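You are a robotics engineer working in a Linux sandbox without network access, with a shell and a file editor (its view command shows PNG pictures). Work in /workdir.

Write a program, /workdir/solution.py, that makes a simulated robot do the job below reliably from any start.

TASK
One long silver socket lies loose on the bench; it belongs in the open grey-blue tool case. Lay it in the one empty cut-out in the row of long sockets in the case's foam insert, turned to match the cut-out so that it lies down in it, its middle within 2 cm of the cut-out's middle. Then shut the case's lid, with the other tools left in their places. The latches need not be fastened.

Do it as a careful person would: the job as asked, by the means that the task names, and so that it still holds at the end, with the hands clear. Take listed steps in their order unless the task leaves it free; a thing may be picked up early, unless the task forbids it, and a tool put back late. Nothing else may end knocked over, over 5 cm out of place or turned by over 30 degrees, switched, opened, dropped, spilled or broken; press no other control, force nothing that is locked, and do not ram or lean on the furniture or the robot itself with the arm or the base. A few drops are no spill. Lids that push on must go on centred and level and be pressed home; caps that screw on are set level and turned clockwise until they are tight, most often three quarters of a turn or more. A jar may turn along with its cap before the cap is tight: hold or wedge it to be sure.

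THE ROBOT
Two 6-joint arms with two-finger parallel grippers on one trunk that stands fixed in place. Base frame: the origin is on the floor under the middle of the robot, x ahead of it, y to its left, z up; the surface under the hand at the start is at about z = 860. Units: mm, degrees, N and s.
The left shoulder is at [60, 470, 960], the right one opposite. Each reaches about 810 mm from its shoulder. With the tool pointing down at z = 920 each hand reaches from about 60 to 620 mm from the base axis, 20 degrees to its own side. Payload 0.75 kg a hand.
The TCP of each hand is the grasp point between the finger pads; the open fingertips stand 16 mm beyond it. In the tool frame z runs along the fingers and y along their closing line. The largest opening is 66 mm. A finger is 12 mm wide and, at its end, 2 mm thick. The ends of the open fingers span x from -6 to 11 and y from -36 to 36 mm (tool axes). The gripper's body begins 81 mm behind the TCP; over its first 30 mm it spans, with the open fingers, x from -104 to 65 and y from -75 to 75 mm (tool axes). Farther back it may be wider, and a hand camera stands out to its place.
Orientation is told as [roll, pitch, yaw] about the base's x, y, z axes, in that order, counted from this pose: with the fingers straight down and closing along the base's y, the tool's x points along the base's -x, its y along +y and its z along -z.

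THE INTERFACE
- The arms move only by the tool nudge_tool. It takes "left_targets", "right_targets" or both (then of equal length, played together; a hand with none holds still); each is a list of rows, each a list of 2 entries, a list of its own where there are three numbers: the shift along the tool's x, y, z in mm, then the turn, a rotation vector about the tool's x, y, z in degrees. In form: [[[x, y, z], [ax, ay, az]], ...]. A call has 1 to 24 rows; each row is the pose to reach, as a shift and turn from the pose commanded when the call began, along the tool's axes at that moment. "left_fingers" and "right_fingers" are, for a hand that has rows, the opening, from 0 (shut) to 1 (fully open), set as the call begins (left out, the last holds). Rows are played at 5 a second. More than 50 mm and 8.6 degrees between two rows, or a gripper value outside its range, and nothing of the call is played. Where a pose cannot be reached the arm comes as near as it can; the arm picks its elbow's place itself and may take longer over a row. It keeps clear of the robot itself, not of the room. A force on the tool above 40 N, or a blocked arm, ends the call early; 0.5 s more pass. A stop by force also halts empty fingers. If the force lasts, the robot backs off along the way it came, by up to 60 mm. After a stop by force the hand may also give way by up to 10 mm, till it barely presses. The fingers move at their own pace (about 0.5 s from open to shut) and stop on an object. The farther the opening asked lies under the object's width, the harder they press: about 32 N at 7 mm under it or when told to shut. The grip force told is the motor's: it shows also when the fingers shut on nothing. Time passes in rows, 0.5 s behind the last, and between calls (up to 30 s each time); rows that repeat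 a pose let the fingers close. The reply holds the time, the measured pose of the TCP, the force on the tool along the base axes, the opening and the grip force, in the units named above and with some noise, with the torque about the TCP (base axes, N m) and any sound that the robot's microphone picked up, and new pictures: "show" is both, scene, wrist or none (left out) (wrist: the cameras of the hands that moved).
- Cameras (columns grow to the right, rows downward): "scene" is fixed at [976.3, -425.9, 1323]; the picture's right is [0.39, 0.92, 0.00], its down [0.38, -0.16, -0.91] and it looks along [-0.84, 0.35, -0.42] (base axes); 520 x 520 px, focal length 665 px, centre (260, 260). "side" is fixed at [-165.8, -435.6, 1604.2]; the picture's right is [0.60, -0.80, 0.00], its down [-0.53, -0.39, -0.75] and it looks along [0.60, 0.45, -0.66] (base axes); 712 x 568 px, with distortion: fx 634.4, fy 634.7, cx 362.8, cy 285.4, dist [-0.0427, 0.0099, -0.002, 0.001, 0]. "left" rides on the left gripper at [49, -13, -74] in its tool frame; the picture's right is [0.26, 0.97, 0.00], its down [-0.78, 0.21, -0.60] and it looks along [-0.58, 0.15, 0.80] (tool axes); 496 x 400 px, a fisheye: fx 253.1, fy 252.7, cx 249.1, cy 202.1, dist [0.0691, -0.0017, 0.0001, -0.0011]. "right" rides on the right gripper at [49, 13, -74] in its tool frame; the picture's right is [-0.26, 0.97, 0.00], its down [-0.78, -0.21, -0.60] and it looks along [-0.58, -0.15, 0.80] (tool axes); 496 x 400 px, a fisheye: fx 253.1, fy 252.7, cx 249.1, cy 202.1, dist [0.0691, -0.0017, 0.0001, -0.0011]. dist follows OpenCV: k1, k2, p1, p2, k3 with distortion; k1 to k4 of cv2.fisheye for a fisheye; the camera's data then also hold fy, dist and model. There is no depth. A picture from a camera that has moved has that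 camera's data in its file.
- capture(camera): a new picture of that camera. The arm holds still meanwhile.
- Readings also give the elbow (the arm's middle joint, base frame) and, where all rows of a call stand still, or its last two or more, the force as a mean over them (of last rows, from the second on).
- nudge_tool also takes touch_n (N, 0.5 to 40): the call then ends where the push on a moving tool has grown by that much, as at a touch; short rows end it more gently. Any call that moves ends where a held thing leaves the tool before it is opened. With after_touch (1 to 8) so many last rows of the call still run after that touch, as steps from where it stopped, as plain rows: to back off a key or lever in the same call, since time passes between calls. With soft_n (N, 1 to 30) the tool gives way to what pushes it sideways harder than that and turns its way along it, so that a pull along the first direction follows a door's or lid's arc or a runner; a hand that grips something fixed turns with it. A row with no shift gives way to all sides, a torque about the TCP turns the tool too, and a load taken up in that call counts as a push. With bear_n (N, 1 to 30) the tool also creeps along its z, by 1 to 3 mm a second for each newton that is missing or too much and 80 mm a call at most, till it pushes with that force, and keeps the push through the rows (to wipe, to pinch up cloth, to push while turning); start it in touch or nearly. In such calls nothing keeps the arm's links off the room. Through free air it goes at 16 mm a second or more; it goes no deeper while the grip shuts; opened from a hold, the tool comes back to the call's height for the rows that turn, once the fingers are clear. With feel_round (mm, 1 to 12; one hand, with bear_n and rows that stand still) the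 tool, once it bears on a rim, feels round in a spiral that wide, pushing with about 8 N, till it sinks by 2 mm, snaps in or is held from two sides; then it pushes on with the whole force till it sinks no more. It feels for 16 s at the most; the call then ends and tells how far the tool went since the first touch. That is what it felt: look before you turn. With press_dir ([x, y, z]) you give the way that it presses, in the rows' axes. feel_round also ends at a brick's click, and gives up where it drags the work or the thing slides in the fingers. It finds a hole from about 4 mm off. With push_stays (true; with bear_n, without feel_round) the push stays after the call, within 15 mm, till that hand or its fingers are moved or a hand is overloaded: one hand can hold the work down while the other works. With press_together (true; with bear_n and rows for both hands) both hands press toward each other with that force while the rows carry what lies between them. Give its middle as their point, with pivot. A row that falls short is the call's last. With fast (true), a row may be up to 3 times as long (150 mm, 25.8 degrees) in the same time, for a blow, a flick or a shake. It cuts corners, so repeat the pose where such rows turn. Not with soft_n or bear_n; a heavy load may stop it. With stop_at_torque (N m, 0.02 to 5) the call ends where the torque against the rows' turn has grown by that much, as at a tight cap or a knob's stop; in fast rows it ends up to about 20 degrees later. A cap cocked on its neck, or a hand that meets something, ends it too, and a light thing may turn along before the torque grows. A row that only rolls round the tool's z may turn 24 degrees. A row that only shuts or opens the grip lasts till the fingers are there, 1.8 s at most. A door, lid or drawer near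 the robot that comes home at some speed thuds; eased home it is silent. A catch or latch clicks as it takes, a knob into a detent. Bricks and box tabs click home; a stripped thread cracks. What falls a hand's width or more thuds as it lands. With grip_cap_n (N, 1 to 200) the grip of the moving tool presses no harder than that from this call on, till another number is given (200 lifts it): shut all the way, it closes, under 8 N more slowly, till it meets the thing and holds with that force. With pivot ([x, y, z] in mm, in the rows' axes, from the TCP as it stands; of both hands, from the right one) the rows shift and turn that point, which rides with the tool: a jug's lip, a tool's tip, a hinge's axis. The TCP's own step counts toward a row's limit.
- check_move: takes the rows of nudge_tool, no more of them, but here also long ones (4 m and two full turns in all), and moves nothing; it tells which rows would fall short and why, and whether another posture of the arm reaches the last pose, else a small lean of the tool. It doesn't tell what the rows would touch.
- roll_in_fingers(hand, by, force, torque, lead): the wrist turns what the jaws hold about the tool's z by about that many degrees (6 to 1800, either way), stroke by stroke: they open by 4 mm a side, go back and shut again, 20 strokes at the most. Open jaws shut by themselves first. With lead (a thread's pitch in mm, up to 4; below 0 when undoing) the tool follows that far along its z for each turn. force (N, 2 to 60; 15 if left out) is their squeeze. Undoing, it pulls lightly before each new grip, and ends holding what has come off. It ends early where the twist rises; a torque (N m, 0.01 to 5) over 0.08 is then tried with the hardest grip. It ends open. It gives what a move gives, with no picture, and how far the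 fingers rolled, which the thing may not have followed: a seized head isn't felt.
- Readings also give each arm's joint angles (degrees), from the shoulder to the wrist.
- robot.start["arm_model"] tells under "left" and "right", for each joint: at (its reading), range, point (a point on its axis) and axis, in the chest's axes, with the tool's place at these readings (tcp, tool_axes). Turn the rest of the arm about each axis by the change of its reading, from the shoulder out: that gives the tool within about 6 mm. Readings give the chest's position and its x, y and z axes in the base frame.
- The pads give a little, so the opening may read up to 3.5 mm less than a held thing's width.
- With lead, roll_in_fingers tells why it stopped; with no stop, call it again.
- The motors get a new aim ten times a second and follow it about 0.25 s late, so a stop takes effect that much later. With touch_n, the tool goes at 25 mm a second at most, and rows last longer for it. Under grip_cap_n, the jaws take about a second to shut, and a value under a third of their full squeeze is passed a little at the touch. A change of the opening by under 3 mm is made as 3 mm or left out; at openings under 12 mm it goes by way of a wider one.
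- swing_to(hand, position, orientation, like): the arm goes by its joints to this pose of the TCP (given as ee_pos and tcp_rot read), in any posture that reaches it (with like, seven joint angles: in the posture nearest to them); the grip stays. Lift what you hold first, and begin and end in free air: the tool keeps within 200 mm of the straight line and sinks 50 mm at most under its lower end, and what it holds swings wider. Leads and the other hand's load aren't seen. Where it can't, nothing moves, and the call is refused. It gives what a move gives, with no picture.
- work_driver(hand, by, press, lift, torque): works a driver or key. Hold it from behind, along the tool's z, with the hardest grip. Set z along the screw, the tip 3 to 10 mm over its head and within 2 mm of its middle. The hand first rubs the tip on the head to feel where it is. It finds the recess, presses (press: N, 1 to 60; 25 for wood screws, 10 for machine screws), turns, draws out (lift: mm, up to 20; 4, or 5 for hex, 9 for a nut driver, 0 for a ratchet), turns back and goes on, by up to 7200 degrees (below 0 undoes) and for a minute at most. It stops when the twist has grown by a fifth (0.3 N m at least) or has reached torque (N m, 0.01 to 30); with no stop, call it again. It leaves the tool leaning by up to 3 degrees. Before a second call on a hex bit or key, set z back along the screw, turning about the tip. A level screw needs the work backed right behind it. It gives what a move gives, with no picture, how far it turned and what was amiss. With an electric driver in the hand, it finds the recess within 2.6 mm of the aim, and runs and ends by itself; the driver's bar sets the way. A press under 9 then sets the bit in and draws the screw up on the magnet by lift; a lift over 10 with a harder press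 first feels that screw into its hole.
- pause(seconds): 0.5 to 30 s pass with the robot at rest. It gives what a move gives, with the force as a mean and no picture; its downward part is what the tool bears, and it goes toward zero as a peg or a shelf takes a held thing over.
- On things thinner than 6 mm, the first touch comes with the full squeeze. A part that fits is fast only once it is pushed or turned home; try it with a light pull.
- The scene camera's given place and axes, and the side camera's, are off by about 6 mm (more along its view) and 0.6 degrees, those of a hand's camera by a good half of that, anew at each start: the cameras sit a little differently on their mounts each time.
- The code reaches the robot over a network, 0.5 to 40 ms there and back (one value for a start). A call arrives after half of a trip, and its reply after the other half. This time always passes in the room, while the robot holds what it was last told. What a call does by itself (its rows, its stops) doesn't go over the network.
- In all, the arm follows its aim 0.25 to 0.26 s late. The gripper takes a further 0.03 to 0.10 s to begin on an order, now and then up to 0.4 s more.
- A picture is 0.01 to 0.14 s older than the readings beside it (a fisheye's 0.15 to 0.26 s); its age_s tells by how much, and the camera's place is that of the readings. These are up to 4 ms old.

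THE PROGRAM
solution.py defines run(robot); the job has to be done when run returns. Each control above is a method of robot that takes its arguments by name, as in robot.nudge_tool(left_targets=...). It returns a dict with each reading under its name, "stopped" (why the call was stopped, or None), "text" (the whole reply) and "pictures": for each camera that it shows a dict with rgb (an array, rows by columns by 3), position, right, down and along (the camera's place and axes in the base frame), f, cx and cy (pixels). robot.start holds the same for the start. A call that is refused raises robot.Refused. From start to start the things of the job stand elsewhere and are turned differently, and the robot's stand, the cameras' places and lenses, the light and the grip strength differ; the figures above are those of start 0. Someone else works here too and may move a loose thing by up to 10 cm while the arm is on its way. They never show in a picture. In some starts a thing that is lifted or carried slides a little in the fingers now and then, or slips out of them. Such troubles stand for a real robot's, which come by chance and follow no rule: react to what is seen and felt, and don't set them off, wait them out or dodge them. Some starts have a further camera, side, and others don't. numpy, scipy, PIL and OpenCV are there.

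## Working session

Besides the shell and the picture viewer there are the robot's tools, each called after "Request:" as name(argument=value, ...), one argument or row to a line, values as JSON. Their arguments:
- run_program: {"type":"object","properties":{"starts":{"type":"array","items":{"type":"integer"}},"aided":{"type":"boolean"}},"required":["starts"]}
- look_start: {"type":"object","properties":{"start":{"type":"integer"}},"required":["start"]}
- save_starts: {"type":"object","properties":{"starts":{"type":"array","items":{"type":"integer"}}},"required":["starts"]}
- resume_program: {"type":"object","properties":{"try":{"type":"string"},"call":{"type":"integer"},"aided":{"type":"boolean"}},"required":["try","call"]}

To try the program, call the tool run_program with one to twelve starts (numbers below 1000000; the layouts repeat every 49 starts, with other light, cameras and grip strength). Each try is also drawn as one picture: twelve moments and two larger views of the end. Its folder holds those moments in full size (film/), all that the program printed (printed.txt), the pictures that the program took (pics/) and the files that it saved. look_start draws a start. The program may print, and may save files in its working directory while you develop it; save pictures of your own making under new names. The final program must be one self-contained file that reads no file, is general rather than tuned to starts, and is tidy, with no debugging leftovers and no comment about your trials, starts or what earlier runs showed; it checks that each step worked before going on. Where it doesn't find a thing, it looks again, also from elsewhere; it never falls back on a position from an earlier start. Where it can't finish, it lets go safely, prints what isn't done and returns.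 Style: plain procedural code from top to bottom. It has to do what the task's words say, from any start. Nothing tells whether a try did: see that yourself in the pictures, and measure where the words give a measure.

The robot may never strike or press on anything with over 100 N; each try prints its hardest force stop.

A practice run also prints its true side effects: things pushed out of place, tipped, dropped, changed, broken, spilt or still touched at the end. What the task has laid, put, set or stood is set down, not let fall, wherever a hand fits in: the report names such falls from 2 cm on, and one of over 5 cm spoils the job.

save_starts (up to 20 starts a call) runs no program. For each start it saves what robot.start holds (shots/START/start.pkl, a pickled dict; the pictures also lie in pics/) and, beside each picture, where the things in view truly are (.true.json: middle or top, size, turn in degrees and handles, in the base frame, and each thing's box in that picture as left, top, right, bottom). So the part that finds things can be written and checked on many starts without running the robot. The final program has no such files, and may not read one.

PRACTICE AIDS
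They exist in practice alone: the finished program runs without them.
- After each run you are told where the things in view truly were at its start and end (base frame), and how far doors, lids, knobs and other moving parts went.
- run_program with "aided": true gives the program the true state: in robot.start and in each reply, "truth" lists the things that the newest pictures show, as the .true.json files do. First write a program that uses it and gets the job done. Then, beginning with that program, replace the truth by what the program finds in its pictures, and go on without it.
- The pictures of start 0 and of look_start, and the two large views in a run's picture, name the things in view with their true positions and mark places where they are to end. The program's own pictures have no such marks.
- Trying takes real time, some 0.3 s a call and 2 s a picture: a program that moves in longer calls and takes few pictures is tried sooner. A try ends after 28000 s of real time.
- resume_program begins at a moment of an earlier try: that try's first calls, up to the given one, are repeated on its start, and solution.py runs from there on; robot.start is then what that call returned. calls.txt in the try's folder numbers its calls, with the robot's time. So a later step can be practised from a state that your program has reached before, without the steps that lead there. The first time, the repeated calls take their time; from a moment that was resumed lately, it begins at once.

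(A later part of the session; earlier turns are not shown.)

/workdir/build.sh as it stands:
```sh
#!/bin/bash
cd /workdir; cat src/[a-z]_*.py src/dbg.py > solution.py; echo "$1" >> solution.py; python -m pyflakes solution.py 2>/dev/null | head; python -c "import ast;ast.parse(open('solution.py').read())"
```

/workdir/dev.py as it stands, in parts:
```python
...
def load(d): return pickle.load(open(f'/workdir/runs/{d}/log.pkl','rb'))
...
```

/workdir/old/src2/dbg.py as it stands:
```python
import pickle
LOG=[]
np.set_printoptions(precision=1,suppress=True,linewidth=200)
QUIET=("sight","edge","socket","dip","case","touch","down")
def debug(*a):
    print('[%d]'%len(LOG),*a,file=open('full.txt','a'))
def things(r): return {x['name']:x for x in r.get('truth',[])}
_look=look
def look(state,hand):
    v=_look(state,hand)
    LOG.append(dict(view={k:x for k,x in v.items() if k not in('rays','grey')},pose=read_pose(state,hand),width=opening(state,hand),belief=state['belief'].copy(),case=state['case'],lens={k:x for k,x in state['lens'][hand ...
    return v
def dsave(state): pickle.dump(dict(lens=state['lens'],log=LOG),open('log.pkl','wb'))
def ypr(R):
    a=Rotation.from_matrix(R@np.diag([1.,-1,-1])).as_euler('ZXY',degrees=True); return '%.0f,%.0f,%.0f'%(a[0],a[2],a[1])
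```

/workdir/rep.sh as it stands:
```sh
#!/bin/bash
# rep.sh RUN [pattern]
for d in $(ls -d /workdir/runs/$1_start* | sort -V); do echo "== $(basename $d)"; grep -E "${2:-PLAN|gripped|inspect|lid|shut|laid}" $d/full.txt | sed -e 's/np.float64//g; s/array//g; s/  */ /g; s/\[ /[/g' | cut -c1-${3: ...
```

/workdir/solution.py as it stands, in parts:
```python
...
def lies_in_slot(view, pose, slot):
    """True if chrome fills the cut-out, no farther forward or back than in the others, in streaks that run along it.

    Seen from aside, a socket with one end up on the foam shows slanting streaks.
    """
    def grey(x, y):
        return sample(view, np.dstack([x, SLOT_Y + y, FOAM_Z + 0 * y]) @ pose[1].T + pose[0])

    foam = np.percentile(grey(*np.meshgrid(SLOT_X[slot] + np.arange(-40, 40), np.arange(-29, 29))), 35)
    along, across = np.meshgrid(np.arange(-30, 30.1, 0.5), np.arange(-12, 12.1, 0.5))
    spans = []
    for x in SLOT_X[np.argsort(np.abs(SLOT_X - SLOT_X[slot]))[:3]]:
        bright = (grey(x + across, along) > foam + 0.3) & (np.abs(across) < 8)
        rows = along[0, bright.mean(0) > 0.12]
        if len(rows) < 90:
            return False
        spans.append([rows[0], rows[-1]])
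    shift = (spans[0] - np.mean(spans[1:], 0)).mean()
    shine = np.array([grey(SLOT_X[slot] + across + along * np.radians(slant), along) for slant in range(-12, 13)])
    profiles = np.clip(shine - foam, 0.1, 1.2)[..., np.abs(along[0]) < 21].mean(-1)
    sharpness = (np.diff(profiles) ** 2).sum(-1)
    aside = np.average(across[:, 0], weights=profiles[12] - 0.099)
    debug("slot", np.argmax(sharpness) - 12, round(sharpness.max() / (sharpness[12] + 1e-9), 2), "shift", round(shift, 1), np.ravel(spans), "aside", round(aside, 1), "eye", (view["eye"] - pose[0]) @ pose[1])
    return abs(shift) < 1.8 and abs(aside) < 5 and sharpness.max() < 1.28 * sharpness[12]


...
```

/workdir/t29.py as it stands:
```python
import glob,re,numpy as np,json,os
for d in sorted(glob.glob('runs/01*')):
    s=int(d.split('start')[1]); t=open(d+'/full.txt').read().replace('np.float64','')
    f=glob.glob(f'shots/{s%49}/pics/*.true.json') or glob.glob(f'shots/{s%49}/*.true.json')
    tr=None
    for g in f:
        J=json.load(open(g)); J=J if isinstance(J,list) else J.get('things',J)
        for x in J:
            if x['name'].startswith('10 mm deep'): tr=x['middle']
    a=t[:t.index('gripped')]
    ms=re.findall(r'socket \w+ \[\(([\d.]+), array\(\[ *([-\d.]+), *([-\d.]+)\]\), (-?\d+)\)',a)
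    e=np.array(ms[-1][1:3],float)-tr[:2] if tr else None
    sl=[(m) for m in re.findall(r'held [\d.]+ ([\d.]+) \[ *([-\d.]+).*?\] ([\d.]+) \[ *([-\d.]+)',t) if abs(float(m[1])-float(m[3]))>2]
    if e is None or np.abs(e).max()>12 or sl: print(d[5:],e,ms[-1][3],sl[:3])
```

Request:
run_program(
  starts=[25,26,27,28,30],
)

```text
start 25: the program ran to its end; ended at 187 s after 118 calls; force stops 0; side effects: none; picture: runs/016_start25/film.png
truly, at the start (base frame, mm): 10 mm deep socket middle [385.0, 100.0, 867.0], turned -90.0 degrees; tool case foam top [503.0, -286.0, 874.0], turned -17.0 degrees; tool case lid middle [531.0, -197.0, 933.0], turned to 105.0 degrees (shut 0.0, open 105.0); 13 mm deep socket middle [408.0, -280.0, 875.0], turned -17.0 degrees; 12 mm deep socket middle [434.0, -288.0, 874.0], turned -17.0 degrees; 11 mm deep socket middle [457.0, -295.0, 874.0], turned -17.0 degrees; tool case left latch middle [486.0, -178.0, 1006.0], turned to 80.0 degrees (shut 0.0, open 80.0); 9 mm deep socket middle [509.0, -311.0, 872.0], turned -18.0 degrees; tee handle head middle [466.0, -260.0, 875.0], slid to -0.0 (shut 0.0, open 47.0); sliding tee handle middle [466.0, -260.0, 872.0], turned -17.0 degrees; 8 mm deep socket middle [534.0, -319.0, 872.0], turned -18.0 degrees; tool case middle [502.0, -288.0, 872.0], turned -17.0 degrees; spinner handle middle [489.0, -245.0, 877.0], turned -107.0 degrees; 7 mm deep socket middle [560.0, -327.0, 872.0], turned -17.0 degrees; parts tray middle [600.0, 385.0, 870.0], turned -94.0 degrees; tool case right latch middle [578.0, -207.0, 1006.0], turned to 80.0 degrees (shut 0.0, open 80.0)
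truly, at the end (base frame, mm): 10 mm deep socket middle [487.0, -301.0, 873.0], turned 163.0 degrees; tool case foam top [506.0, -284.0, 874.0], turned -17.0 degrees; tool case lid middle [506.0, -284.0, 904.0], turned to -0.0 degrees (shut 0.0, open 105.0); tool case left latch middle [439.0, -338.0, 890.0], turned to 79.8 degrees (shut 0.0, open 80.0); 13 mm deep socket middle [411.0, -278.0, 875.0], turned -17.0 degrees; 12 mm deep socket middle [436.0, -286.0, 874.0], turned -17.0 degrees; 11 mm deep socket middle [460.0, -293.0, 874.0], turned -17.0 degrees; tool case right latch middle [531.0, -366.0, 890.0], turned to 79.8 degrees (shut 0.0, open 80.0); tee handle head middle [469.0, -258.0, 875.0], slid to -0.0 (shut 0.0, open 47.0); sliding tee handle middle [469.0, -258.0, 872.0], turned -17.0 degrees; 9 mm deep socket middle [512.0, -309.0, 872.0], turned -17.0 degrees; spinner handle middle [492.0, -243.0, 877.0], turned -107.0 degrees; tool case middle [505.0, -286.0, 872.0], turned -17.0 degrees; 8 mm deep socket middle [537.0, -317.0, 872.0], turned -17.0 degrees; 7 mm deep socket middle [563.0, -325.0, 872.0], turned -17.0 degrees; 6 mm deep socket middle [588.0, -332.0, 872.0], turned -17.0 degrees
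truly, parts that move: tool case lid turns from 0 (shut) to 105 (open) degrees: 105 at the start, -0 to 105 on the way, -0 at the end; tool case left latch turns from 0 (shut) to 80 (open) degrees: 80 at the start, 79.8 to 80 on the way, 79.8 at the end; tee handle head slides from 0 (shut) to 47 (open) mm: -0 at the start, -0 to -0 on the way, -0 at the end; tool case right latch turns from 0 (shut) to 80 (open) degrees: 80 at the start, 79.8 to 80 on the way, 79.8 at the end; universal joint tip turns from 0 (shut) to 40 (open) degrees: 0 at the start, 0 to 0 on the way, 0 at the end; ratchet drive square turns from 0 (shut) to 360 (open) degrees: -0 at the start, -0 to -0 on the way, -0 at the end; universal joint cross turns from 0 (shut) to 40 (open) degrees: 0 at the start, 0 to 0 on the way, -0 at the end

start 26: the program ran to its end; ended at 201 s after 119 calls; force stops 0; side effects: none; picture: runs/016_start26/film.png
truly, at the start (base frame, mm): 10 mm deep socket middle [335.0, 100.0, 867.0], turned -90.0 degrees; tool case foam top [393.0, -184.0, 874.0], turned -61.0 degrees; tool case lid middle [475.0, -139.0, 933.0], turned to 105.0 degrees (shut 0.0, open 105.0); tool case right latch middle [502.0, -179.0, 1006.0], turned to 80.0 degrees (shut 0.0, open 80.0); 6 mm deep socket middle [418.0, -276.0, 872.0], turned -61.0 degrees; 7 mm deep socket middle [405.0, -253.0, 872.0], turned -61.0 degrees; 8 mm deep socket middle [392.0, -229.0, 872.0], turned -62.0 degrees; 9 mm deep socket middle [380.0, -206.0, 872.0], turned -62.0 degrees; universal joint tip middle [468.0, -244.0, 872.0], turned to 0.0 degrees (shut 0.0, open 40.0); universal joint middle [458.0, -226.0, 872.0], turned 46.0 degrees; tool case middle [391.0,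 -185.0, 872.0], turned -61.0 degrees; tool case left latch middle [456.0, -95.0, 1006.0], turned to 80.0 degrees (shut 0.0, open 80.0); parts tray middle [550.0, 385.0, 870.0], turned -94.0 degrees; 11 mm deep socket middle [354.0, -159.0, 874.0], turned -61.0 degrees; tee handle head middle [384.0, -140.0, 875.0], slid to -0.0 (shut 0.0, open 47.0); sliding tee handle middle [384.0, -140.0, 872.0], turned -61.0 degrees
truly, at the end (base frame, mm): 10 mm deep socket middle [371.0, -181.0, 873.0], turned -62.0 degrees; tool case foam top [397.0, -181.0, 874.0], turned -61.0 degrees; tool case lid middle [397.0, -181.0, 904.0], turned to -0.0 degrees (shut 0.0, open 105.0); tool case right latch middle [358.0, -258.0, 890.0], turned to 79.7 degrees (shut 0.0, open 80.0); 6 mm deep socket middle [421.0, -272.0, 872.0], turned -61.0 degrees; 7 mm deep socket middle [409.0, -249.0, 872.0], turned -61.0 degrees; 8 mm deep socket middle [397.0, -227.0, 872.0], turned -62.0 degrees; tool case left latch middle [312.0, -174.0, 890.0], turned to 79.7 degrees (shut 0.0, open 80.0); 9 mm deep socket middle [384.0, -203.0, 872.0], turned -62.0 degrees; tool case middle [396.0, -182.0, 872.0], turned -61.0 degrees; parts tray middle [550.0, 385.0, 870.0], turned -94.0 degrees; 11 mm deep socket middle [358.0, -156.0, 874.0], turned -61.0 degrees; 12 mm deep socket middle [346.0, -134.0, 874.0], turned -61.0 degrees; sliding tee handle middle [388.0, -137.0, 872.0], turned -61.0 degrees; 13 mm deep socket middle [333.0, -111.0, 875.0], turned -61.0 degrees; spinner handle middle [416.0, -143.0, 877.0], turned -151.0 degrees
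truly, parts that move: tool case lid turns from 0 (shut) to 105 (open) degrees: 105 at the start, -0 to 105 on the way, -0 at the end; tool case right latch turns from 0 (shut) to 80 (open) degrees: 80 at the start, 79.7 to 80 on the way, 79.7 at the end; universal joint tip turns from 0 (shut) to 40 (open) degrees: 0 at the start, 0 to 0 on the way, 0 at the end; tool case left latch turns from 0 (shut) to 80 (open) degrees: 80 at the start, 79.7 to 80 on the way, 79.7 at the end; tee handle head slides from 0 (shut) to 47 (open) mm: -0 at the start, -0 to -0 on the way, -0 at the end; universal joint cross turns from 0 (shut) to 40 (open) degrees: 0 at the start, 0 to 0 on the way, -0 at the end; breaker bar head turns from 0 (shut) to 90 (open) degrees: -0 at the start, -0 to -0 on the way, -0 at the end; ratchet drive square turns from 0 (shut) to 360 (open) degrees: -0 at the start, -0 to -0 on the way, -0 at the end

start 27: the program ran to its end; ended at 217 s after 135 calls; force stops 0; side effects: none; picture: runs/016_start27/film.png
truly, at the start (base frame, mm): 10 mm deep socket middle [335.0, 100.0, 867.0], turned -90.0 degrees; tool case foam top [397.0, -198.0, 874.0], turned -53.0 degrees; tool case lid middle [471.0, -142.0, 933.0], turned to 105.0 degrees (shut 0.0, open 105.0); tool case right latch middle [504.0, -177.0, 1006.0], turned to 80.0 degrees (shut 0.0, open 80.0); tool case left latch middle [447.0, -101.0, 1006.0], turned to 80.0 degrees (shut 0.0, open 80.0); 9 mm deep socket middle [387.0, -222.0, 872.0], turned -53.0 degrees; 8 mm deep socket middle [403.0, -243.0, 872.0], turned -53.0 degrees; 11 mm deep socket middle [355.0, -179.0, 874.0], turned -53.0 degrees; 7 mm deep socket middle [419.0, -264.0, 872.0],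 turned -53.0 degrees; 12 mm deep socket middle [340.0, -159.0, 874.0], turned -53.0 degrees; tool case middle [396.0, -199.0, 872.0], turned -53.0 degrees; tee handle head middle [382.0, -156.0, 875.0], slid to -0.0 (shut 0.0, open 47.0); 6 mm deep socket middle [435.0, -285.0, 872.0], turned -53.0 degrees; sliding tee handle middle [382.0, -156.0, 872.0], turned -53.0 degrees; 13 mm deep socket middle [324.0, -138.0, 875.0], turned -53.0 degrees; spinner handle middle [410.0, -157.0, 877.0], turned -143.0 degrees
truly, at the end (base frame, mm): 10 mm deep socket middle [373.0, -199.0, 873.0], turned -53.0 degrees; tool case foam top [399.0, -196.0, 874.0], turned -53.0 degrees; tool case lid middle [399.0, -196.0, 904.0], turned to -0.0 degrees (shut 0.0, open 105.0); tool case right latch middle [370.0, -277.0, 890.0], turned to 79.6 degrees (shut 0.0, open 80.0); 6 mm deep socket middle [435.0, -282.0, 872.0], turned -53.0 degrees; tool case left latch middle [313.0, -200.0, 890.0], turned to 79.6 degrees (shut 0.0, open 80.0); 7 mm deep socket middle [419.0, -261.0, 872.0], turned -53.0 degrees; 8 mm deep socket middle [404.0, -241.0, 872.0], turned -53.0 degrees; 9 mm deep socket middle [388.0, -219.0, 872.0], turned -53.0 degrees; tool case middle [397.0, -197.0, 872.0], turned -53.0 degrees; 11 mm deep socket middle [357.0, -176.0, 873.0], turned -53.0 degrees; parts tray middle [550.0, 385.0, 870.0], turned -94.0 degrees; 12 mm deep socket middle [342.0, -156.0, 874.0], turned -54.0 degrees; sliding tee handle middle [384.0, -153.0, 872.0], turned -53.0 degrees; 13 mm deep socket middle [326.0, -135.0, 875.0], turned -54.0 degrees; spinner handle middle [412.0, -155.0, 877.0], turned -143.0 degrees
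truly, parts that move: tool case lid turns from 0 (shut) to 105 (open) degrees: 105 at the start, -0 to 105 on the way, -0 at the end; tool case right latch turns from 0 (shut) to 80 (open) degrees: 80 at the start, 79.6 to 80 on the way, 79.6 at the end; tool case left latch turns from 0 (shut) to 80 (open) degrees: 80 at the start, 79.6 to 80 on the way, 79.6 at the end; tee handle head slides from 0 (shut) to 47 (open) mm: -0 at the start, -0 to -0 on the way, -0 at the end; universal joint tip turns from 0 (shut) to 40 (open) degrees: 0 at the start, 0 to 0 on the way, 0 at the end; universal joint cross turns from 0 (shut) to 40 (open) degrees: 0 at the start, 0 to 0 on the way, -0 at the end; breaker bar head turns from 0 (shut) to 90 (open) degrees: -0 at the start, -0 to -0 on the way, -0 at the end; ratchet drive square turns from 0 (shut) to 360 (open) degrees: -0 at the start, -0 to -0 on the way, -0 at the end

start 28: the program ran to its end; ended at 208 s after 119 calls; force stops 0; side effects: none; picture: runs/016_start28/film.png
truly, at the start (base frame, mm): 10 mm deep socket middle [335.0, 150.0, 867.0], turned -90.0 degrees; tool case foam top [464.0, -161.0, 874.0], turned -75.0 degrees; tool case lid middle [554.0, -137.0, 933.0], turned to 105.0 degrees (shut 0.0, open 105.0); 11 mm deep socket middle [432.0, -127.0, 874.0], turned -75.0 degrees; 9 mm deep socket middle [446.0, -179.0, 872.0], turned -76.0 degrees; 12 mm deep socket middle [426.0, -103.0, 874.0], turned -75.0 degrees; 8 mm deep socket middle [453.0, -205.0, 872.0], turned -76.0 degrees; 13 mm deep socket middle [419.0, -78.0, 875.0], turned -75.0 degrees; 7 mm deep socket middle [459.0, -231.0, 872.0], turned -75.0 degrees; tool case left latch middle [547.0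, -90.0, 1006.0], turned to 80.0 degrees (shut 0.0, open 80.0); tool case middle [462.0, -161.0, 872.0], turned -75.0 degrees; tee handle head middle [466.0, -116.0, 875.0], slid to -0.0 (shut 0.0, open 47.0); tool case right latch middle [571.0, -182.0, 1006.0], turned to 80.0 degrees (shut 0.0, open 80.0); sliding tee handle middle [466.0, -116.0, 872.0], turned -75.0 degrees; 6 mm deep socket middle [466.0, -256.0, 872.0], turned -75.0 degrees; spinner handle middle [491.0, -128.0, 877.0], turned -165.0 degrees
truly, at the end (base frame, mm): 10 mm deep socket middle [443.0, -152.0, 873.0], turned -76.0 degrees; tool case foam top [468.0, -160.0, 874.0], turned -76.0 degrees; tool case lid middle [468.0, -160.0, 904.0], turned to -0.0 degrees (shut 0.0, open 105.0); tool case right latch middle [411.0, -224.0, 890.0], turned to 79.6 degrees (shut 0.0, open 80.0); parts tray middle [550.0, 435.0, 870.0], turned -94.0 degrees; 6 mm deep socket middle [470.0, -256.0, 872.0], turned -76.0 degrees; 7 mm deep socket middle [463.0, -230.0, 872.0], turned -76.0 degrees; 8 mm deep socket middle [457.0, -204.0, 872.0], turned -76.0 degrees; 9 mm deep socket middle [450.0, -179.0, 872.0], turned -76.0 degrees; tool case left latch middle [387.0, -131.0, 890.0], turned to 79.6 degrees (shut 0.0, open 80.0); tool case middle [466.0, -161.0, 872.0], turned -76.0 degrees; 11 mm deep socket middle [437.0, -127.0, 874.0], turned -76.0 degrees; microfibre cloth middle [620.0, -510.0, 866.0], its own corners [[508.0, -432.0, 863.0], [534.0, -605.0, 863.0], [731.0, -588.0, 864.0], [706.0, -403.0, 863.0]], 95% lying open; breaker bar head middle [576.0, 212.0, 866.0], turned to -0.0 degrees (shut 0.0, open 90.0); 12 mm deep socket middle [430.0, -102.0, 874.0], turned -76.0 degrees
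truly, parts that move: tool case lid turns from 0 (shut) to 105 (open) degrees: 105 at the start, -0 to 105 on the way, -0 at the end; tool case left latch turns from 0 (shut) to 80 (open) degrees: 80 at the start, 79.6 to 80 on the way, 79.6 at the end; tee handle head slides from 0 (shut) to 47 (open) mm: -0 at the start, -0 to -0 on the way, -0 at the end; tool case right latch turns from 0 (shut) to 80 (open) degrees: 80 at the start, 79.6 to 80 on the way, 79.6 at the end; universal joint tip turns from 0 (shut) to 40 (open) degrees: 0 at the start, 0 to 0 on the way, 0 at the end; universal joint cross turns from 0 (shut) to 40 (open) degrees: 0 at the start, 0 to 0 on the way, -0 at the end; breaker bar head turns from 0 (shut) to 90 (open) degrees: -0 at the start, -0 to -0 on the way, -0 at the end; ratchet drive square turns from 0 (shut) to 360 (open) degrees: -0 at the start, -0 to -0 on the way, -0 at the end

start 30: the program ran to its end; ended at 176 s after 93 calls; force stops 0; side effects: none; picture: runs/016_start30/film.png
truly, at the start (base frame, mm): 10 mm deep socket middle [335.0, 150.0, 867.0], turned -90.0 degrees; tool case foam top [329.0, -106.0, 874.0], turned -81.0 degrees; tool case lid middle [421.0, -91.0, 933.0], turned to 105.0 degrees (shut 0.0, open 105.0); tool case right latch middle [434.0, -138.0, 1006.0], turned to 80.0 degrees (shut 0.0, open 80.0); tool case left latch middle [418.0, -43.0, 1006.0], turned to 80.0 degrees (shut 0.0, open 80.0); 9 mm deep socket middle [309.0, -123.0, 872.0], turned -81.0 degrees; 8 mm deep socket middle [313.0, -149.0, 872.0], turned -81.0 degrees; 13 mm deep socket middle [292.0, -19.0, 875.0], turned -81.0 degrees; 11 mm deep socket middle [300.0, -69.0, 874.0], turned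 -81.0 degrees; 7 mm deep socket middle [318.0, -175.0, 872.0], turned -80.0 degrees; 12 mm deep socket middle [296.0, -45.0, 874.0], turned -81.0 degrees; tool case middle [327.0, -106.0, 872.0], turned -81.0 degrees; tee handle head middle [335.0, -61.0, 875.0], slid to -0.0 (shut 0.0, open 47.0); 6 mm deep socket middle [322.0, -201.0, 872.0], turned -81.0 degrees; sliding tee handle middle [335.0, -61.0, 872.0], turned -81.0 degrees; spinner handle middle [359.0, -75.0, 877.0], turned -171.0 degrees
truly, at the end (base frame, mm): 10 mm deep socket middle [304.0, -90.0, 873.0], turned -82.0 degrees; tool case foam top [328.0, -101.0, 874.0], turned -82.0 degrees; tool case lid middle [328.0, -101.0, 904.0], turned to -0.0 degrees (shut 0.0, open 105.0); 6 mm deep socket middle [319.0, -194.0, 872.0], turned -82.0 degrees; tool case right latch middle [264.0, -158.0, 890.0], turned to 79.8 degrees (shut 0.0, open 80.0); universal joint tip middle [378.0, -186.0, 872.0], turned to 0.0 degrees (shut 0.0, open 40.0); 7 mm deep socket middle [315.0, -169.0, 872.0], turned -82.0 degrees; universal joint cross middle [377.0, -176.0, 872.0], turned to -0.0 degrees (shut 0.0, open 40.0); parts tray middle [550.0, 435.0, 870.0], turned -94.0 degrees; universal joint middle [375.0, -166.0, 872.0], turned -82.0 degrees; 8 mm deep socket middle [312.0, -142.0, 872.0], turned -82.0 degrees; 9 mm deep socket middle [308.0, -116.0, 872.0], turned -82.0 degrees; tool case middle [326.0, -101.0, 872.0], turned -82.0 degrees; microfibre cloth middle [620.0, -510.0, 866.0], its own corners [[508.0, -432.0, 863.0], [534.0, -605.0, 863.0], [731.0, -588.0, 864.0], [706.0, -403.0, 863.0]], 95% lying open; tool case left latch middle [251.0, -63.0, 890.0], turned to 79.8 degrees (shut 0.0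, open 80.0); breaker bar head middle [576.0, 212.0, 866.0], turned to -0.0 degrees (shut 0.0, open 90.0)
truly, parts that move: tool case lid turns from 0 (shut) to 105 (open) degrees: 105 at the start, -0 to 105 on the way, -0 at the end; tool case right latch turns from 0 (shut) to 80 (open) degrees: 80 at the start, 79.8 to 80 on the way, 79.8 at the end; tool case left latch turns from 0 (shut) to 80 (open) degrees: 80 at the start, 79.8 to 80 on the way, 79.8 at the end; tee handle head slides from 0 (shut) to 47 (open) mm: -0 at the start, -0 to -0 on the way, -0 at the end; universal joint tip turns from 0 (shut) to 40 (open) degrees: 0 at the start, 0 to 0 on the way, 0 at the end; universal joint cross turns from 0 (shut) to 40 (open) degrees: 0 at the start, 0 to 0 on the way, -0 at the end; breaker bar head turns from 0 (shut) to 90 (open) degrees: -0 at the start, -0 to -0 on the way, -0 at the end; ratchet drive square turns from 0 (shut) to 360 (open) degrees: -0 at the start, -0 to -0 on the way, -0 at the end
```

```bash
cd /workdir && ./rep.sh 016 "PLAN|slot|down|slid|gripped|lid gap" 100 | sed 's/ edge.*//; s/ eye.*//; s/\(shift [-0-9.]*\).*/\1/'
```

```text
== 016_start25
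[7] PLAN left 46 False [394. 40. 867.] -0,-10,0 -100,-10,0
[10] gripped 13.3 [-1.4 -0.7 9.7]
[10] PLAN right 12 False None 80,-25,0 73,-25,0
[13] gripped 13.3 [-3.2 -2.7 9.6]
[16] down [0.5 -0.3 -1. ] -0.2
[17] slid [1.3 6.6 -0. ] 13.1
[18] slot -2 1.25 shift 0.2
[20] lid gap True 4.5
== 016_start26
[8] PLAN left 39 False [342. 70. 867.] -1,0,0 40,0,0
[11] gripped 13.2 [-0.3 -0.2 9. ]
[11] PLAN right 12 False None 40,-25,0 28,-25,-0
[14] gripped 13.2 [-2.7 0.7 9.9]
[17] down [0.2 0. -0.2] 0.0
[18] slid [-0.5 8.5 -0.1] 13.6
[19] slot 0 1.0 shift 0.2
[21] lid gap True 0.4
== 016_start27
[8] PLAN left 44 False [338. 70. 867.] -1,0,0 60,0,0
[11] gripped 13.3 [1.8 0.7 9.1]
[11] PLAN right 17 False None -120,20,-0 -143,20,0
[14] gripped 13.3 [1.7 -3.3 10.9]
[17] down [0.4 1.2 1.5] 2.7
[17] down [-0.5 -1.2 1.5] 0.3
[18] slid [1.4 7.7 -0.1] 13.3
[19] slot -1 1.04 shift 0.0
[21] lid gap True 3.1
== 016_start28
[8] PLAN left 39 False [330. 40. 867.] -1,0,0 40,0,0
[11] gripped 13.3 [-1. -2.2 9.1]
[11] PLAN right 9 False None 40,-15,0 14,-15,0
[14] gripped 13.3 [-1.5 1.6 10. ]
[17] down [-0. -0.3 -0.4] -0.2
[18] slid [-0.7 8.1 -0.4] 13.6
[19] slot -1 1.0 shift 0.0
[21] lid gap True 2.8
== 016_start30
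[8] PLAN left 46 False None 1,-20,0 9,-20,-15
[11] gripped 13.3 [-1.2 0.1 10.4]
[14] down [0.8 -0.7 -1.6] -0.6
[15] slid [0.1 5.3 -0.2] 13.3
[17] slot -1 1.05 shift -0.9
[19] lid gap True 7.5
```

```bash
cd /workdir && sed -i 's/sharpness.max() < 1.28 \* sharpness/sharpness.max() < 1.5 * sharpness/' src/f_find.py && cat summ.py | head -20; python - <<'E'
import json,glob
J=json.load(open(sorted(glob.glob('/workdir/shots/1/**/*.true.json',recursive=True))[0])); print(str(J)[:400])
E
```

```text
import json,glob,pickle,sys,os
import numpy as np
def truth(s):
    T={}
    for f in glob.glob(f'shots/{s}/pics/*.true.json'):
        for t in json.load(open(f))['things']:
            T[t['name']]=t
    return T
if __name__=='__main__':
  for s in sorted(int(x) for x in os.listdir('shots')):
    T=truth(s); st=pickle.load(open(f'shots/{s}/start.pkl','rb'))
    if 'tool case' not in T: print(s,T.get('tool case lid'),T.get('10 mm deep socket'),list(T)); continue
    c=T['tool case']; l=T['tool case lid']
    socks={k:v for k,v in T.items() if 'deep socket' in k}
    loose=[(k,v) for k,v in socks.items() if np.hypot(*(np.array(v['centre'][:2])-c['centre'][:2]))>110]
    print(s,'case',c['centre'],c['yaw'],c['size'],'lid',l['now'],l['shut_open'],'n',len(socks),[(k[:5],v['centre'],v['yaw'],v['size'][0]) for k,v in loose], 'L',st['left_ee_pos'],'R',st['right_ee_pos'],list(st['pictures']).count('side'))
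    oth=[k for k in T if 'deep socket' not in k and k not in ('tool case','tool case lid','tool case foam','tool case left latch','tool case right latch','spinner handle','tee handle head','sliding tee handle')]
    if oth: print('    ',oth)
{'time_s': 0.0, 'things': [{'name': '10 mm deep socket', 'centre': [335.0, 50.0, 867.0], 'size': [14.0, 14.0, 50.0], 'yaw': -90.0, 'tilt': 90, 'foot_top_z': [859.0, 875.0], 'box': [-10, 30, 19, 74]}, {'name': 'tool case foam', 'top': [336.0, -239.0, 874.0], 'size': [200.0, 96.0], 'yaw': -34.0}, {'name': 'tool case lid', 'centre': [388.0, -161.0, 933.0], 'handles': [[385.0, -165.0, 994.0]], 'moves'
```

```bash
cd /workdir && sed -i "s/x\['middle'\]/x['centre']/" t29.py && python t29.py; ./build.sh ""
```

```text
010_start4 [ 1.5 -5.6] 1 [('0.28', '1.', '0.51', '3.3')]
011_start17 [-7.1 -0.5] 1 [('0.17', '0.3', '0.22', '12.8'), ('0.17', '1.1', '0.3', '9.4')]
012_start5 [-8.9 -5.5] 0 [('0.3', '2.2', '0.37', '-3.2')]
012_start6 [-13.1  -0.8] 1 []
013_start6 [-13.2  -0.3] 0 []
014_start15 [-9.2 -2.3] 0 [('0.21', '0.2', '0.41', '-2.1'), ('0.21', '1.6', '0.41', '-1.9')]
014_start6 [-13.2  -0.7] 0 [('0.37', '-0.8', '0.38', '-3.')]
015_start15 [-5.5 -1.2] -1 [('0.31', '-2.3', '0.43', '1.2'), ('0.3', '0.7', '0.45', '-2.5')]
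015_start19 [2.7 1.3] 2 [('0.31', '0.7', '0.38', '-1.8'), ('0.26', '1.', '0.34', '-1.7')]
016_start27 [-4.8 -1.4] 0 [('0.21', '1.2', '0.3', '4.9')]
```

Request:
run_program(
  starts=[49031,98179,343082,588034,735052,979980],
)

```text
start 49031: the program ran to its end; ended at 183 s after 99 calls; force stops 0; side effects: none; picture: runs/017_start49031/film.png
truly, at the start (base frame, mm): 10 mm deep socket middle [335.0, 150.0, 867.0], turned -90.0 degrees; tool case foam top [321.0, -45.0, 874.0], turned -109.0 degrees; tool case lid middle [409.0, -75.0, 933.0], turned to 105.0 degrees (shut 0.0, open 105.0); tool case right latch middle [398.0, -122.0, 1006.0], turned to 80.0 degrees (shut 0.0, open 80.0); tool case left latch middle [429.0, -31.0, 1006.0], turned to 80.0 degrees (shut 0.0, open 80.0); 13 mm deep socket middle [330.0, 49.0, 875.0], turned -109.0 degrees; 12 mm deep socket middle [321.0, 24.0, 874.0], turned -109.0 degrees; 6 mm deep socket middle [270.0, -126.0, 872.0], turned -109.0 degrees; 7 mm deep socket middle [279.0, -101.0, 872.0], turned -109.0 degrees; 11 mm deep socket middle [313.0, 1.0, 874.0], turned -109.0 degrees; 8 mm deep socket middle [287.0, -75.0, 872.0], turned -109.0 degrees; universal joint tip middle [327.0, -141.0, 872.0], turned to 0.0 degrees (shut 0.0, open 40.0); universal joint cross middle [330.0, -131.0, 872.0], turned to 0.0 degrees (shut 0.0, open 40.0); universal joint middle [334.0, -122.0, 872.0], turned -1.0 degrees; tee handle head middle [348.0, -9.0, 875.0], slid to -0.0 (shut 0.0, open 47.0); 9 mm deep socket middle [296.0, -50.0, 872.0], turned -109.0 degrees
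truly, at the end (base frame, mm): 10 mm deep socket middle [306.0, -24.0, 873.0], turned -109.0 degrees; tool case foam top [322.0, -44.0, 874.0], turned -109.0 degrees; tool case lid middle [322.0, -44.0, 904.0], turned to -0.0 degrees (shut 0.0, open 105.0); parts tray middle [550.0, 435.0, 870.0], turned -94.0 degrees; universal joint tip middle [328.0, -141.0, 872.0], turned to 0.0 degrees (shut 0.0, open 40.0); universal joint cross middle [331.0, -131.0, 872.0], turned to -0.0 degrees (shut 0.0, open 40.0); 6 mm deep socket middle [272.0, -123.0, 872.0], turned -109.0 degrees; universal joint middle [335.0, -121.0, 872.0], turned -109.0 degrees; 7 mm deep socket middle [280.0, -98.0, 872.0], turned -109.0 degrees; microfibre cloth middle [620.0, -511.0, 866.0], its own corners [[508.0, -432.0, 863.0], [534.0, -605.0, 863.0], [731.0, -588.0, 864.0], [706.0, -403.0, 863.0]], 95% lying open; tool case right latch middle [239.0, -66.0, 890.0], turned to 79.7 degrees (shut 0.0, open 80.0); breaker bar head middle [576.0, 211.0, 866.0], turned to -0.0 degrees (shut 0.0, open 90.0); 8 mm deep socket middle [289.0, -73.0, 872.0], turned -109.0 degrees
truly, parts that move: tool case lid turns from 0 (shut) to 105 (open) degrees: 105 at the start, -0 to 105 on the way, -0 at the end; tool case right latch turns from 0 (shut) to 80 (open) degrees: 80 at the start, 79.7 to 80 on the way, 79.7 at the end; tool case left latch turns from 0 (shut) to 80 (open) degrees: 80 at the start, 79.7 to 80 on the way, 79.7 at the end; universal joint tip turns from 0 (shut) to 40 (open) degrees: 0 at the start, 0 to 0 on the way, 0 at the end; universal joint cross turns from 0 (shut) to 40 (open) degrees: 0 at the start, 0 to 0 on the way, -0 at the end; tee handle head slides from 0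 (shut) to 47 (open) mm: -0 at the start, -0 to -0 on the way, -0 at the end; breaker bar head turns from 0 (shut) to 90 (open) degrees: -0 at the start, -0 to -0 on the way, -0 at the end

start 98179: the program ran to its end; ended at 205 s after 127 calls; force stops 0; side effects: none; picture: runs/017_start98179/film.png
truly, at the start (base frame, mm): 10 mm deep socket middle [335.0, 100.0, 867.0], turned -90.0 degrees; tool case foam top [391.0, -110.0, 874.0], turned -91.0 degrees; tool case lid middle [484.0, -112.0, 933.0], turned to 105.0 degrees (shut 0.0, open 105.0); tool case right latch middle [488.0, -160.0, 1006.0], turned to 80.0 degrees (shut 0.0, open 80.0); 6 mm deep socket middle [367.0, -202.0, 872.0], turned -91.0 degrees; 7 mm deep socket middle [368.0, -176.0, 872.0], turned -91.0 degrees; tool case left latch middle [490.0, -64.0, 1006.0], turned to 80.0 degrees (shut 0.0, open 80.0); 8 mm deep socket middle [368.0, -149.0, 872.0], turned -91.0 degrees; 13 mm deep socket middle [370.0, -18.0, 875.0], turned -91.0 degrees; 9 mm deep socket middle [368.0, -123.0, 872.0], turned -91.0 degrees; 12 mm deep socket middle [370.0, -44.0, 874.0], turned -91.0 degrees; universal joint tip middle [426.0, -200.0, 872.0], turned to 0.0 degrees (shut 0.0, open 40.0); universal joint middle [427.0, -179.0, 872.0], turned 16.0 degrees; tool case middle [389.0, -110.0, 872.0], turned -91.0 degrees; 11 mm deep socket middle [369.0, -69.0, 874.0], turned -91.0 degrees; tee handle head middle [405.0, -67.0, 875.0], slid to -0.0 (shut 0.0, open 47.0)
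truly, at the end (base frame, mm): 10 mm deep socket middle [368.0, -94.0, 873.0], turned -93.0 degrees; tool case foam top [389.0, -108.0, 874.0], turned -93.0 degrees; tool case lid middle [389.0, -108.0, 904.0], turned to -0.0 degrees (shut 0.0, open 105.0); 6 mm deep socket middle [362.0, -199.0, 872.0], turned -93.0 degrees; parts tray middle [550.0, 385.0, 870.0], turned -94.0 degrees; tool case right latch middle [316.0, -152.0, 890.0], turned to 79.8 degrees (shut 0.0, open 80.0); 7 mm deep socket middle [363.0, -173.0, 872.0], turned -93.0 degrees; 8 mm deep socket middle [365.0, -146.0, 872.0], turned -94.0 degrees; 9 mm deep socket middle [366.0, -120.0, 872.0], turned -94.0 degrees; tool case middle [388.0, -108.0, 872.0], turned -93.0 degrees; tool case left latch middle [321.0, -56.0, 890.0], turned to 79.8 degrees (shut 0.0, open 80.0); microfibre cloth middle [620.0, -561.0, 866.0], its own corners [[508.0, -482.0, 863.0], [534.0, -655.0, 863.0], [731.0, -638.0, 864.0], [706.0, -453.0, 863.0]], 95% lying open
truly, parts that move: tool case lid turns from 0 (shut) to 105 (open) degrees: 105 at the start, -0 to 105 on the way, -0 at the end; tool case right latch turns from 0 (shut) to 80 (open) degrees: 80 at the start, 79.8 to 80 on the way, 79.8 at the end; tool case left latch turns from 0 (shut) to 80 (open) degrees: 80 at the start, 79.8 to 80 on the way, 79.8 at the end; universal joint tip turns from 0 (shut) to 40 (open) degrees: 0 at the start, 0 to 0 on the way, 0 at the end; tee handle head slides from 0 (shut) to 47 (open) mm: -0 at the start, -0 to -0 on the way, -0 at the end; universal joint cross turns from 0 (shut) to 40 (open) degrees: 0 at the start, 0 to 0 on the way, -0 at the end; breaker bar head turns from 0 (shut) to 90 (open)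 degrees: -0 at the start, -0 to -0 on the way, -0 at the end

start 343082: the program ran to its end; ended at 218 s after 135 calls; force stops 0; side effects: none; picture: runs/017_start343082/film.png
truly, at the start (base frame, mm): 10 mm deep socket middle [335.0, 100.0, 867.0], turned -90.0 degrees; tool case foam top [297.0, -174.0, 874.0], turned -83.0 degrees; tool case lid middle [389.0, -163.0, 933.0], turned to 105.0 degrees (shut 0.0, open 105.0); tool case right latch middle [400.0, -210.0, 1006.0], turned to 80.0 degrees (shut 0.0, open 80.0); tool case left latch middle [388.0, -114.0, 1006.0], turned to 80.0 degrees (shut 0.0, open 80.0); universal joint tip middle [344.0, -258.0, 872.0], turned to 0.0 degrees (shut 0.0, open 40.0); universal joint cross middle [343.0, -248.0, 872.0], turned to 0.0 degrees (shut 0.0, open 40.0); universal joint middle [342.0, -237.0, 872.0], turned 25.0 degrees; 13 mm deep socket middle [263.0, -85.0, 875.0], turned -83.0 degrees; 6 mm deep socket middle [286.0, -269.0, 872.0], turned -83.0 degrees; 7 mm deep socket middle [283.0, -243.0, 872.0], turned -83.0 degrees; 12 mm deep socket middle [267.0, -112.0, 874.0], turned -83.0 degrees; spinner handle middle [328.0, -145.0, 877.0], turned -173.0 degrees; 8 mm deep socket middle [280.0, -216.0, 872.0], turned -83.0 degrees; tee handle head middle [305.0, -130.0, 875.0], slid to -0.0 (shut 0.0, open 47.0); sliding tee handle middle [305.0, -130.0, 872.0], turned -83.0 degrees
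truly, at the end (base frame, mm): 10 mm deep socket middle [277.0, -161.0, 873.0], turned -83.0 degrees; tool case foam top [301.0, -172.0, 874.0], turned -83.0 degrees; tool case lid middle [301.0, -172.0, 904.0], turned to -0.0 degrees (shut 0.0, open 105.0); 6 mm deep socket middle [290.0, -265.0, 872.0], turned -83.0 degrees; universal joint tip middle [348.0, -256.0, 872.0], turned to 0.0 degrees (shut 0.0, open 40.0); tool case right latch middle [236.0, -228.0, 890.0], turned to 79.5 degrees (shut 0.0, open 80.0); 7 mm deep socket middle [287.0, -239.0, 872.0], turned -83.0 degrees; universal joint cross middle [347.0, -246.0, 872.0], turned to -0.0 degrees (shut 0.0, open 40.0); universal joint middle [346.0, -235.0, 872.0], turned -83.0 degrees; 8 mm deep socket middle [284.0, -212.0, 872.0], turned -83.0 degrees; 9 mm deep socket middle [281.0, -188.0, 872.0], turned -83.0 degrees; tool case middle [299.0, -172.0, 872.0], turned -83.0 degrees; parts tray middle [550.0, 385.0, 870.0], turned -94.0 degrees; tool case left latch middle [224.0, -133.0, 890.0], turned to 79.5 degrees (shut 0.0, open 80.0); 11 mm deep socket middle [274.0, -134.0, 874.0], turned -83.0 degrees; tee handle head middle [309.0, -128.0, 875.0], slid to -0.0 (shut 0.0, open 47.0)
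truly, parts that move: tool case lid turns from 0 (shut) to 105 (open) degrees: 105 at the start, -0 to 105 on the way, -0 at the end; tool case right latch turns from 0 (shut) to 80 (open) degrees: 80 at the start, 79.5 to 80 on the way, 79.5 at the end; tool case left latch turns from 0 (shut) to 80 (open) degrees: 80 at the start, 79.5 to 80 on the way, 79.5 at the end; universal joint tip turns from 0 (shut) to 40 (open) degrees: 0 at the start, 0 to 0 on the way, 0 at the end; universal joint cross turns from 0 (shut) to 40 (open) degrees: 0 at the start, 0 to 0 on the way, -0 at the end; tee handle head slides from 0 (shut) to 47 (open) mm: -0 at the start, -0 to -0 on the way, -0 at the end; breaker bar head turns from 0 (shut) to 90 (open) degrees: -0 at the start, -0 to -0 on the way, -0 at the end; ratchet drive square turns from 0 (shut) to 360 (open) degrees: -0 at the start, -0 to -0 on the way, -0 at the end

start 588034: the program ran to its end; ended at 203 s after 119 calls; force stops 0; side effects: none; picture: runs/017_start588034/film.png
truly, at the start (base frame, mm): 10 mm deep socket middle [335.0, 150.0, 867.0], turned -90.0 degrees; tool case foam top [384.0, -194.0, 874.0], turned -148.0 degrees; tool case lid middle [434.0, -273.0, 933.0], turned to 105.0 degrees (shut 0.0, open 105.0); tool case right latch middle [396.0, -303.0, 1006.0], turned to 80.0 degrees (shut 0.0, open 80.0); tool case left latch middle [477.0, -251.0, 1006.0], turned to 80.0 degrees (shut 0.0, open 80.0); universal joint tip middle [328.0, -273.0, 872.0], turned to 0.0 degrees (shut 0.0, open 40.0); universal joint cross middle [337.0, -267.0, 872.0], turned to 0.0 degrees (shut 0.0, open 40.0); universal joint middle [346.0, -262.0, 872.0], turned -40.0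 degrees; 6 mm deep socket middle [294.0, -225.0, 872.0], turned -147.0 degrees; 7 mm deep socket middle [316.0, -211.0, 872.0], turned -147.0 degrees; 8 mm deep socket middle [339.0, -196.0, 872.0], turned -148.0 degrees; 9 mm deep socket middle [361.0, -182.0, 872.0], turned -148.0 degrees; tool case middle [383.0, -193.0, 872.0], turned -148.0 degrees; spinner handle middle [424.0, -210.0, 877.0], turned 122.0 degrees; tee handle head middle [428.0, -182.0, 875.0], slid to -0.0 (shut 0.0, open 47.0); sliding tee handle middle [428.0, -182.0, 872.0], turned -148.0 degrees
truly, at the end (base frame, mm): 10 mm deep socket middle [384.0, -168.0, 873.0], turned -148.0 degrees; tool case foam top [384.0, -193.0, 874.0], turned -148.0 degrees; tool case lid middle [384.0, -193.0, 904.0], turned to -0.0 degrees (shut 0.0, open 105.0); 6 mm deep socket middle [294.0, -224.0, 872.0], turned -148.0 degrees; 7 mm deep socket middle [316.0, -210.0, 872.0], turned -148.0 degrees; 8 mm deep socket middle [339.0, -195.0, 872.0], turned -148.0 degrees; 9 mm deep socket middle [361.0, -181.0, 872.0], turned -148.0 degrees; tool case middle [383.0, -192.0, 872.0], turned -148.0 degrees; tool case right latch middle [305.0, -159.0, 890.0], turned to 79.7 degrees (shut 0.0, open 80.0); parts tray middle [550.0, 435.0, 870.0], turned -94.0 degrees; sliding tee handle middle [428.0, -182.0, 872.0], turned -148.0 degrees; 11 mm deep socket middle [407.0, -153.0, 873.0], turned -148.0 degrees; 12 mm deep socket middle [428.0, -139.0, 874.0], turned -148.0 degrees; tool case left latch middle [387.0, -107.0, 890.0], turned to 79.7 degrees (shut 0.0, open 80.0); 13 mm deep socket middle [450.0, -125.0, 875.0], turned -148.0 degrees; microfibre cloth middle [620.0, -511.0, 866.0], its own corners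 [[508.0, -432.0, 863.0], [534.0, -605.0, 863.0], [731.0, -588.0, 864.0], [706.0, -403.0, 863.0]], 95% lying open
truly, parts that move: tool case lid turns from 0 (shut) to 105 (open) degrees: 105 at the start, -0 to 105 on the way, -0 at the end; tool case right latch turns from 0 (shut) to 80 (open) degrees: 80 at the start, 79.7 to 80 on the way, 79.7 at the end; tool case left latch turns from 0 (shut) to 80 (open) degrees: 80 at the start, 79.7 to 80 on the way, 79.7 at the end; universal joint tip turns from 0 (shut) to 40 (open) degrees: 0 at the start, 0 to 0 on the way, 0 at the end; universal joint cross turns from 0 (shut) to 40 (open) degrees: 0 at the start, 0 to 0 on the way, -0 at the end; tee handle head slides from 0 (shut) to 47 (open) mm: -0 at the start, -0 to -0 on the way, -0 at the end; ratchet drive square turns from 0 (shut) to 360 (open) degrees: -0 at the start, -0 to -0 on the way, -0 at the end; breaker bar head turns from 0 (shut) to 90 (open) degrees: -0 at the start, -0 to -0 on the way, -0 at the end

start 735052: the program ran to its end; ended at 181 s after 96 calls; force stops 0; side effects: none; picture: runs/017_start735052/film.png
truly, at the start (base frame, mm): 10 mm deep socket middle [335.0, 100.0, 867.0], turned -90.0 degrees; tool case foam top [395.0, -88.0, 874.0], turned -13.0 degrees; tool case lid middle [415.0, 3.0, 933.0], turned to 105.0 degrees (shut 0.0, open 105.0); tool case left latch middle [370.0, 18.0, 1006.0], turned to 80.0 degrees (shut 0.0, open 80.0); tool case right latch middle [463.0, -3.0, 1006.0], turned to 80.0 degrees (shut 0.0, open 80.0); 12 mm deep socket middle [326.0, -95.0, 874.0], turned -13.0 degrees; 13 mm deep socket middle [300.0, -90.0, 875.0], turned -13.0 degrees; 11 mm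 deep socket middle [350.0, -101.0, 874.0], turned -13.0 degrees; spinner handle middle [378.0, -48.0, 877.0], turned -103.0 degrees; 9 mm deep socket middle [403.0, -113.0, 872.0], turned -13.0 degrees; tee handle head middle [356.0, -65.0, 875.0], slid to -0.0 (shut 0.0, open 47.0); sliding tee handle middle [356.0, -65.0, 872.0], turned -13.0 degrees; 8 mm deep socket middle [429.0, -118.0, 872.0], turned -13.0 degrees; tool case middle [395.0, -90.0, 872.0], turned -13.0 degrees; 7 mm deep socket middle [455.0, -124.0, 872.0], turned -12.0 degrees; 6 mm deep socket middle [481.0, -130.0, 872.0], turned -12.0 degrees
truly, at the end (base frame, mm): 10 mm deep socket middle [383.0, -98.0, 873.0], turned -11.0 degrees; tool case foam top [400.0, -79.0, 874.0], turned -11.0 degrees; tool case lid middle [400.0, -79.0, 904.0], turned to -0.0 degrees (shut 0.0, open 105.0); parts tray middle [550.0, 385.0, 870.0], turned -94.0 degrees; tool case left latch middle [340.0, -140.0, 890.0], turned to 79.7 degrees (shut 0.0, open 80.0); tool case right latch middle [434.0, -159.0, 890.0], turned to 79.7 degrees (shut 0.0, open 80.0); 11 mm deep socket middle [358.0, -94.0, 874.0], turned -11.0 degrees; 12 mm deep socket middle [330.0, -88.0, 874.0], turned -11.0 degrees; 9 mm deep socket middle [409.0, -104.0, 872.0], turned -11.0 degrees; 13 mm deep socket middle [304.0, -83.0, 875.0], turned -11.0 degrees; 8 mm deep socket middle [435.0, -109.0, 872.0], turned -11.0 degrees; 7 mm deep socket middle [461.0, -114.0, 872.0], turned -10.0 degrees; 6 mm deep socket middle [487.0, -119.0, 872.0], turned -11.0 degrees; tool case middle [400.0, -81.0, 872.0], turned -11.0 degrees; microfibre cloth middle [620.0, -560.0, 866.0], its own corners [[508.0, -482.0, 863.0], [534.0, -655.0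, 863.0], [731.0, -638.0, 864.0], [706.0, -453.0, 863.0]], 95% lying open; tee handle head middle [360.0, -58.0, 875.0], slid to -0.0 (shut 0.0, open 47.0)
truly, parts that move: tool case lid turns from 0 (shut) to 105 (open) degrees: 105 at the start, -0 to 105 on the way, -0 at the end; tool case left latch turns from 0 (shut) to 80 (open) degrees: 80 at the start, 79.7 to 80 on the way, 79.7 at the end; tool case right latch turns from 0 (shut) to 80 (open) degrees: 80 at the start, 79.7 to 80 on the way, 79.7 at the end; tee handle head slides from 0 (shut) to 47 (open) mm: -0 at the start, -0 to -0 on the way, -0 at the end; universal joint cross turns from 0 (shut) to 40 (open) degrees: 0 at the start, 0 to 0 on the way, -0 at the end; universal joint tip turns from 0 (shut) to 40 (open) degrees: 0 at the start, 0 to 0 on the way, -0 at the end; breaker bar head turns from 0 (shut) to 90 (open) degrees: -0 at the start, -0 to -0 on the way, -0 at the end

start 979980: the program ran to its end; ended at 201 s after 121 calls; force stops 0; side effects: none; picture: runs/017_start979980/film.png
truly, at the start (base frame, mm): 10 mm deep socket middle [385.0, 150.0, 867.0], turned -90.0 degrees; tool case foam top [402.0, -12.0, 874.0], turned -33.0 degrees; tool case lid middle [453.0, 66.0, 933.0], turned to 105.0 degrees (shut 0.0, open 105.0); tool case left latch middle [416.0, 96.0, 1006.0], turned to 80.0 degrees (shut 0.0, open 80.0); tool case right latch middle [496.0, 44.0, 1006.0], turned to 80.0 degrees (shut 0.0, open 80.0); 12 mm deep socket middle [335.0, 5.0, 874.0], turned -33.0 degrees; 11 mm deep socket middle [356.0, -8.0, 874.0], turned -33.0 degrees; 13 mm deep socket middle [313.0, 20.0, 875.0], turned -33.0 degrees; 9 mm deep socket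 middle [401.0, -38.0, 872.0], turned -34.0 degrees; tee handle head middle [373.0, 23.0, 875.0], slid to -0.0 (shut 0.0, open 47.0); 8 mm deep socket middle [423.0, -52.0, 872.0], turned -34.0 degrees; sliding tee handle middle [373.0, 23.0, 872.0], turned -33.0 degrees; tool case middle [401.0, -14.0, 872.0], turned -33.0 degrees; spinner handle middle [400.0, 31.0, 877.0], turned -123.0 degrees; 7 mm deep socket middle [445.0, -67.0, 872.0], turned -33.0 degrees; 6 mm deep socket middle [467.0, -82.0, 872.0], turned -33.0 degrees
truly, at the end (base frame, mm): 10 mm deep socket middle [373.0, -30.0, 873.0], turned -30.0 degrees; tool case foam top [398.0, -18.0, 874.0], turned -30.0 degrees; tool case lid middle [398.0, -18.0, 904.0], turned to -0.0 degrees (shut 0.0, open 105.0); parts tray middle [600.0, 435.0, 870.0], turned -94.0 degrees; tool case right latch middle [403.0, -103.0, 890.0], turned to 79.9 degrees (shut 0.0, open 80.0); tool case left latch middle [320.0, -55.0, 890.0], turned to 79.9 degrees (shut 0.0, open 80.0)
truly, parts that move: tool case lid turns from 0 (shut) to 105 (open) degrees: 105 at the start, -0 to 105 on the way, -0 at the end; tool case left latch turns from 0 (shut) to 80 (open) degrees: 80 at the start, 79.9 to 80 on the way, 79.9 at the end; tool case right latch turns from 0 (shut) to 80 (open) degrees: 80 at the start, 79.9 to 80 on the way, 79.9 at the end; tee handle head slides from 0 (shut) to 47 (open) mm: -0 at the start, -0 to -0 on the way, -0 at the end; universal joint tip turns from 0 (shut) to 40 (open) degrees: 0 at the start, 0 to 0 on the way, 0 at the end; universal joint cross turns from 0 (shut) to 40 (open) degrees: 0 at the start, 0 to 0 on the way, -0 at the end; breaker bar head turns from 0 (shut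) to 90 (open) degrees: -0 at the start, -0 to -0 on the way, -0 at the end
```

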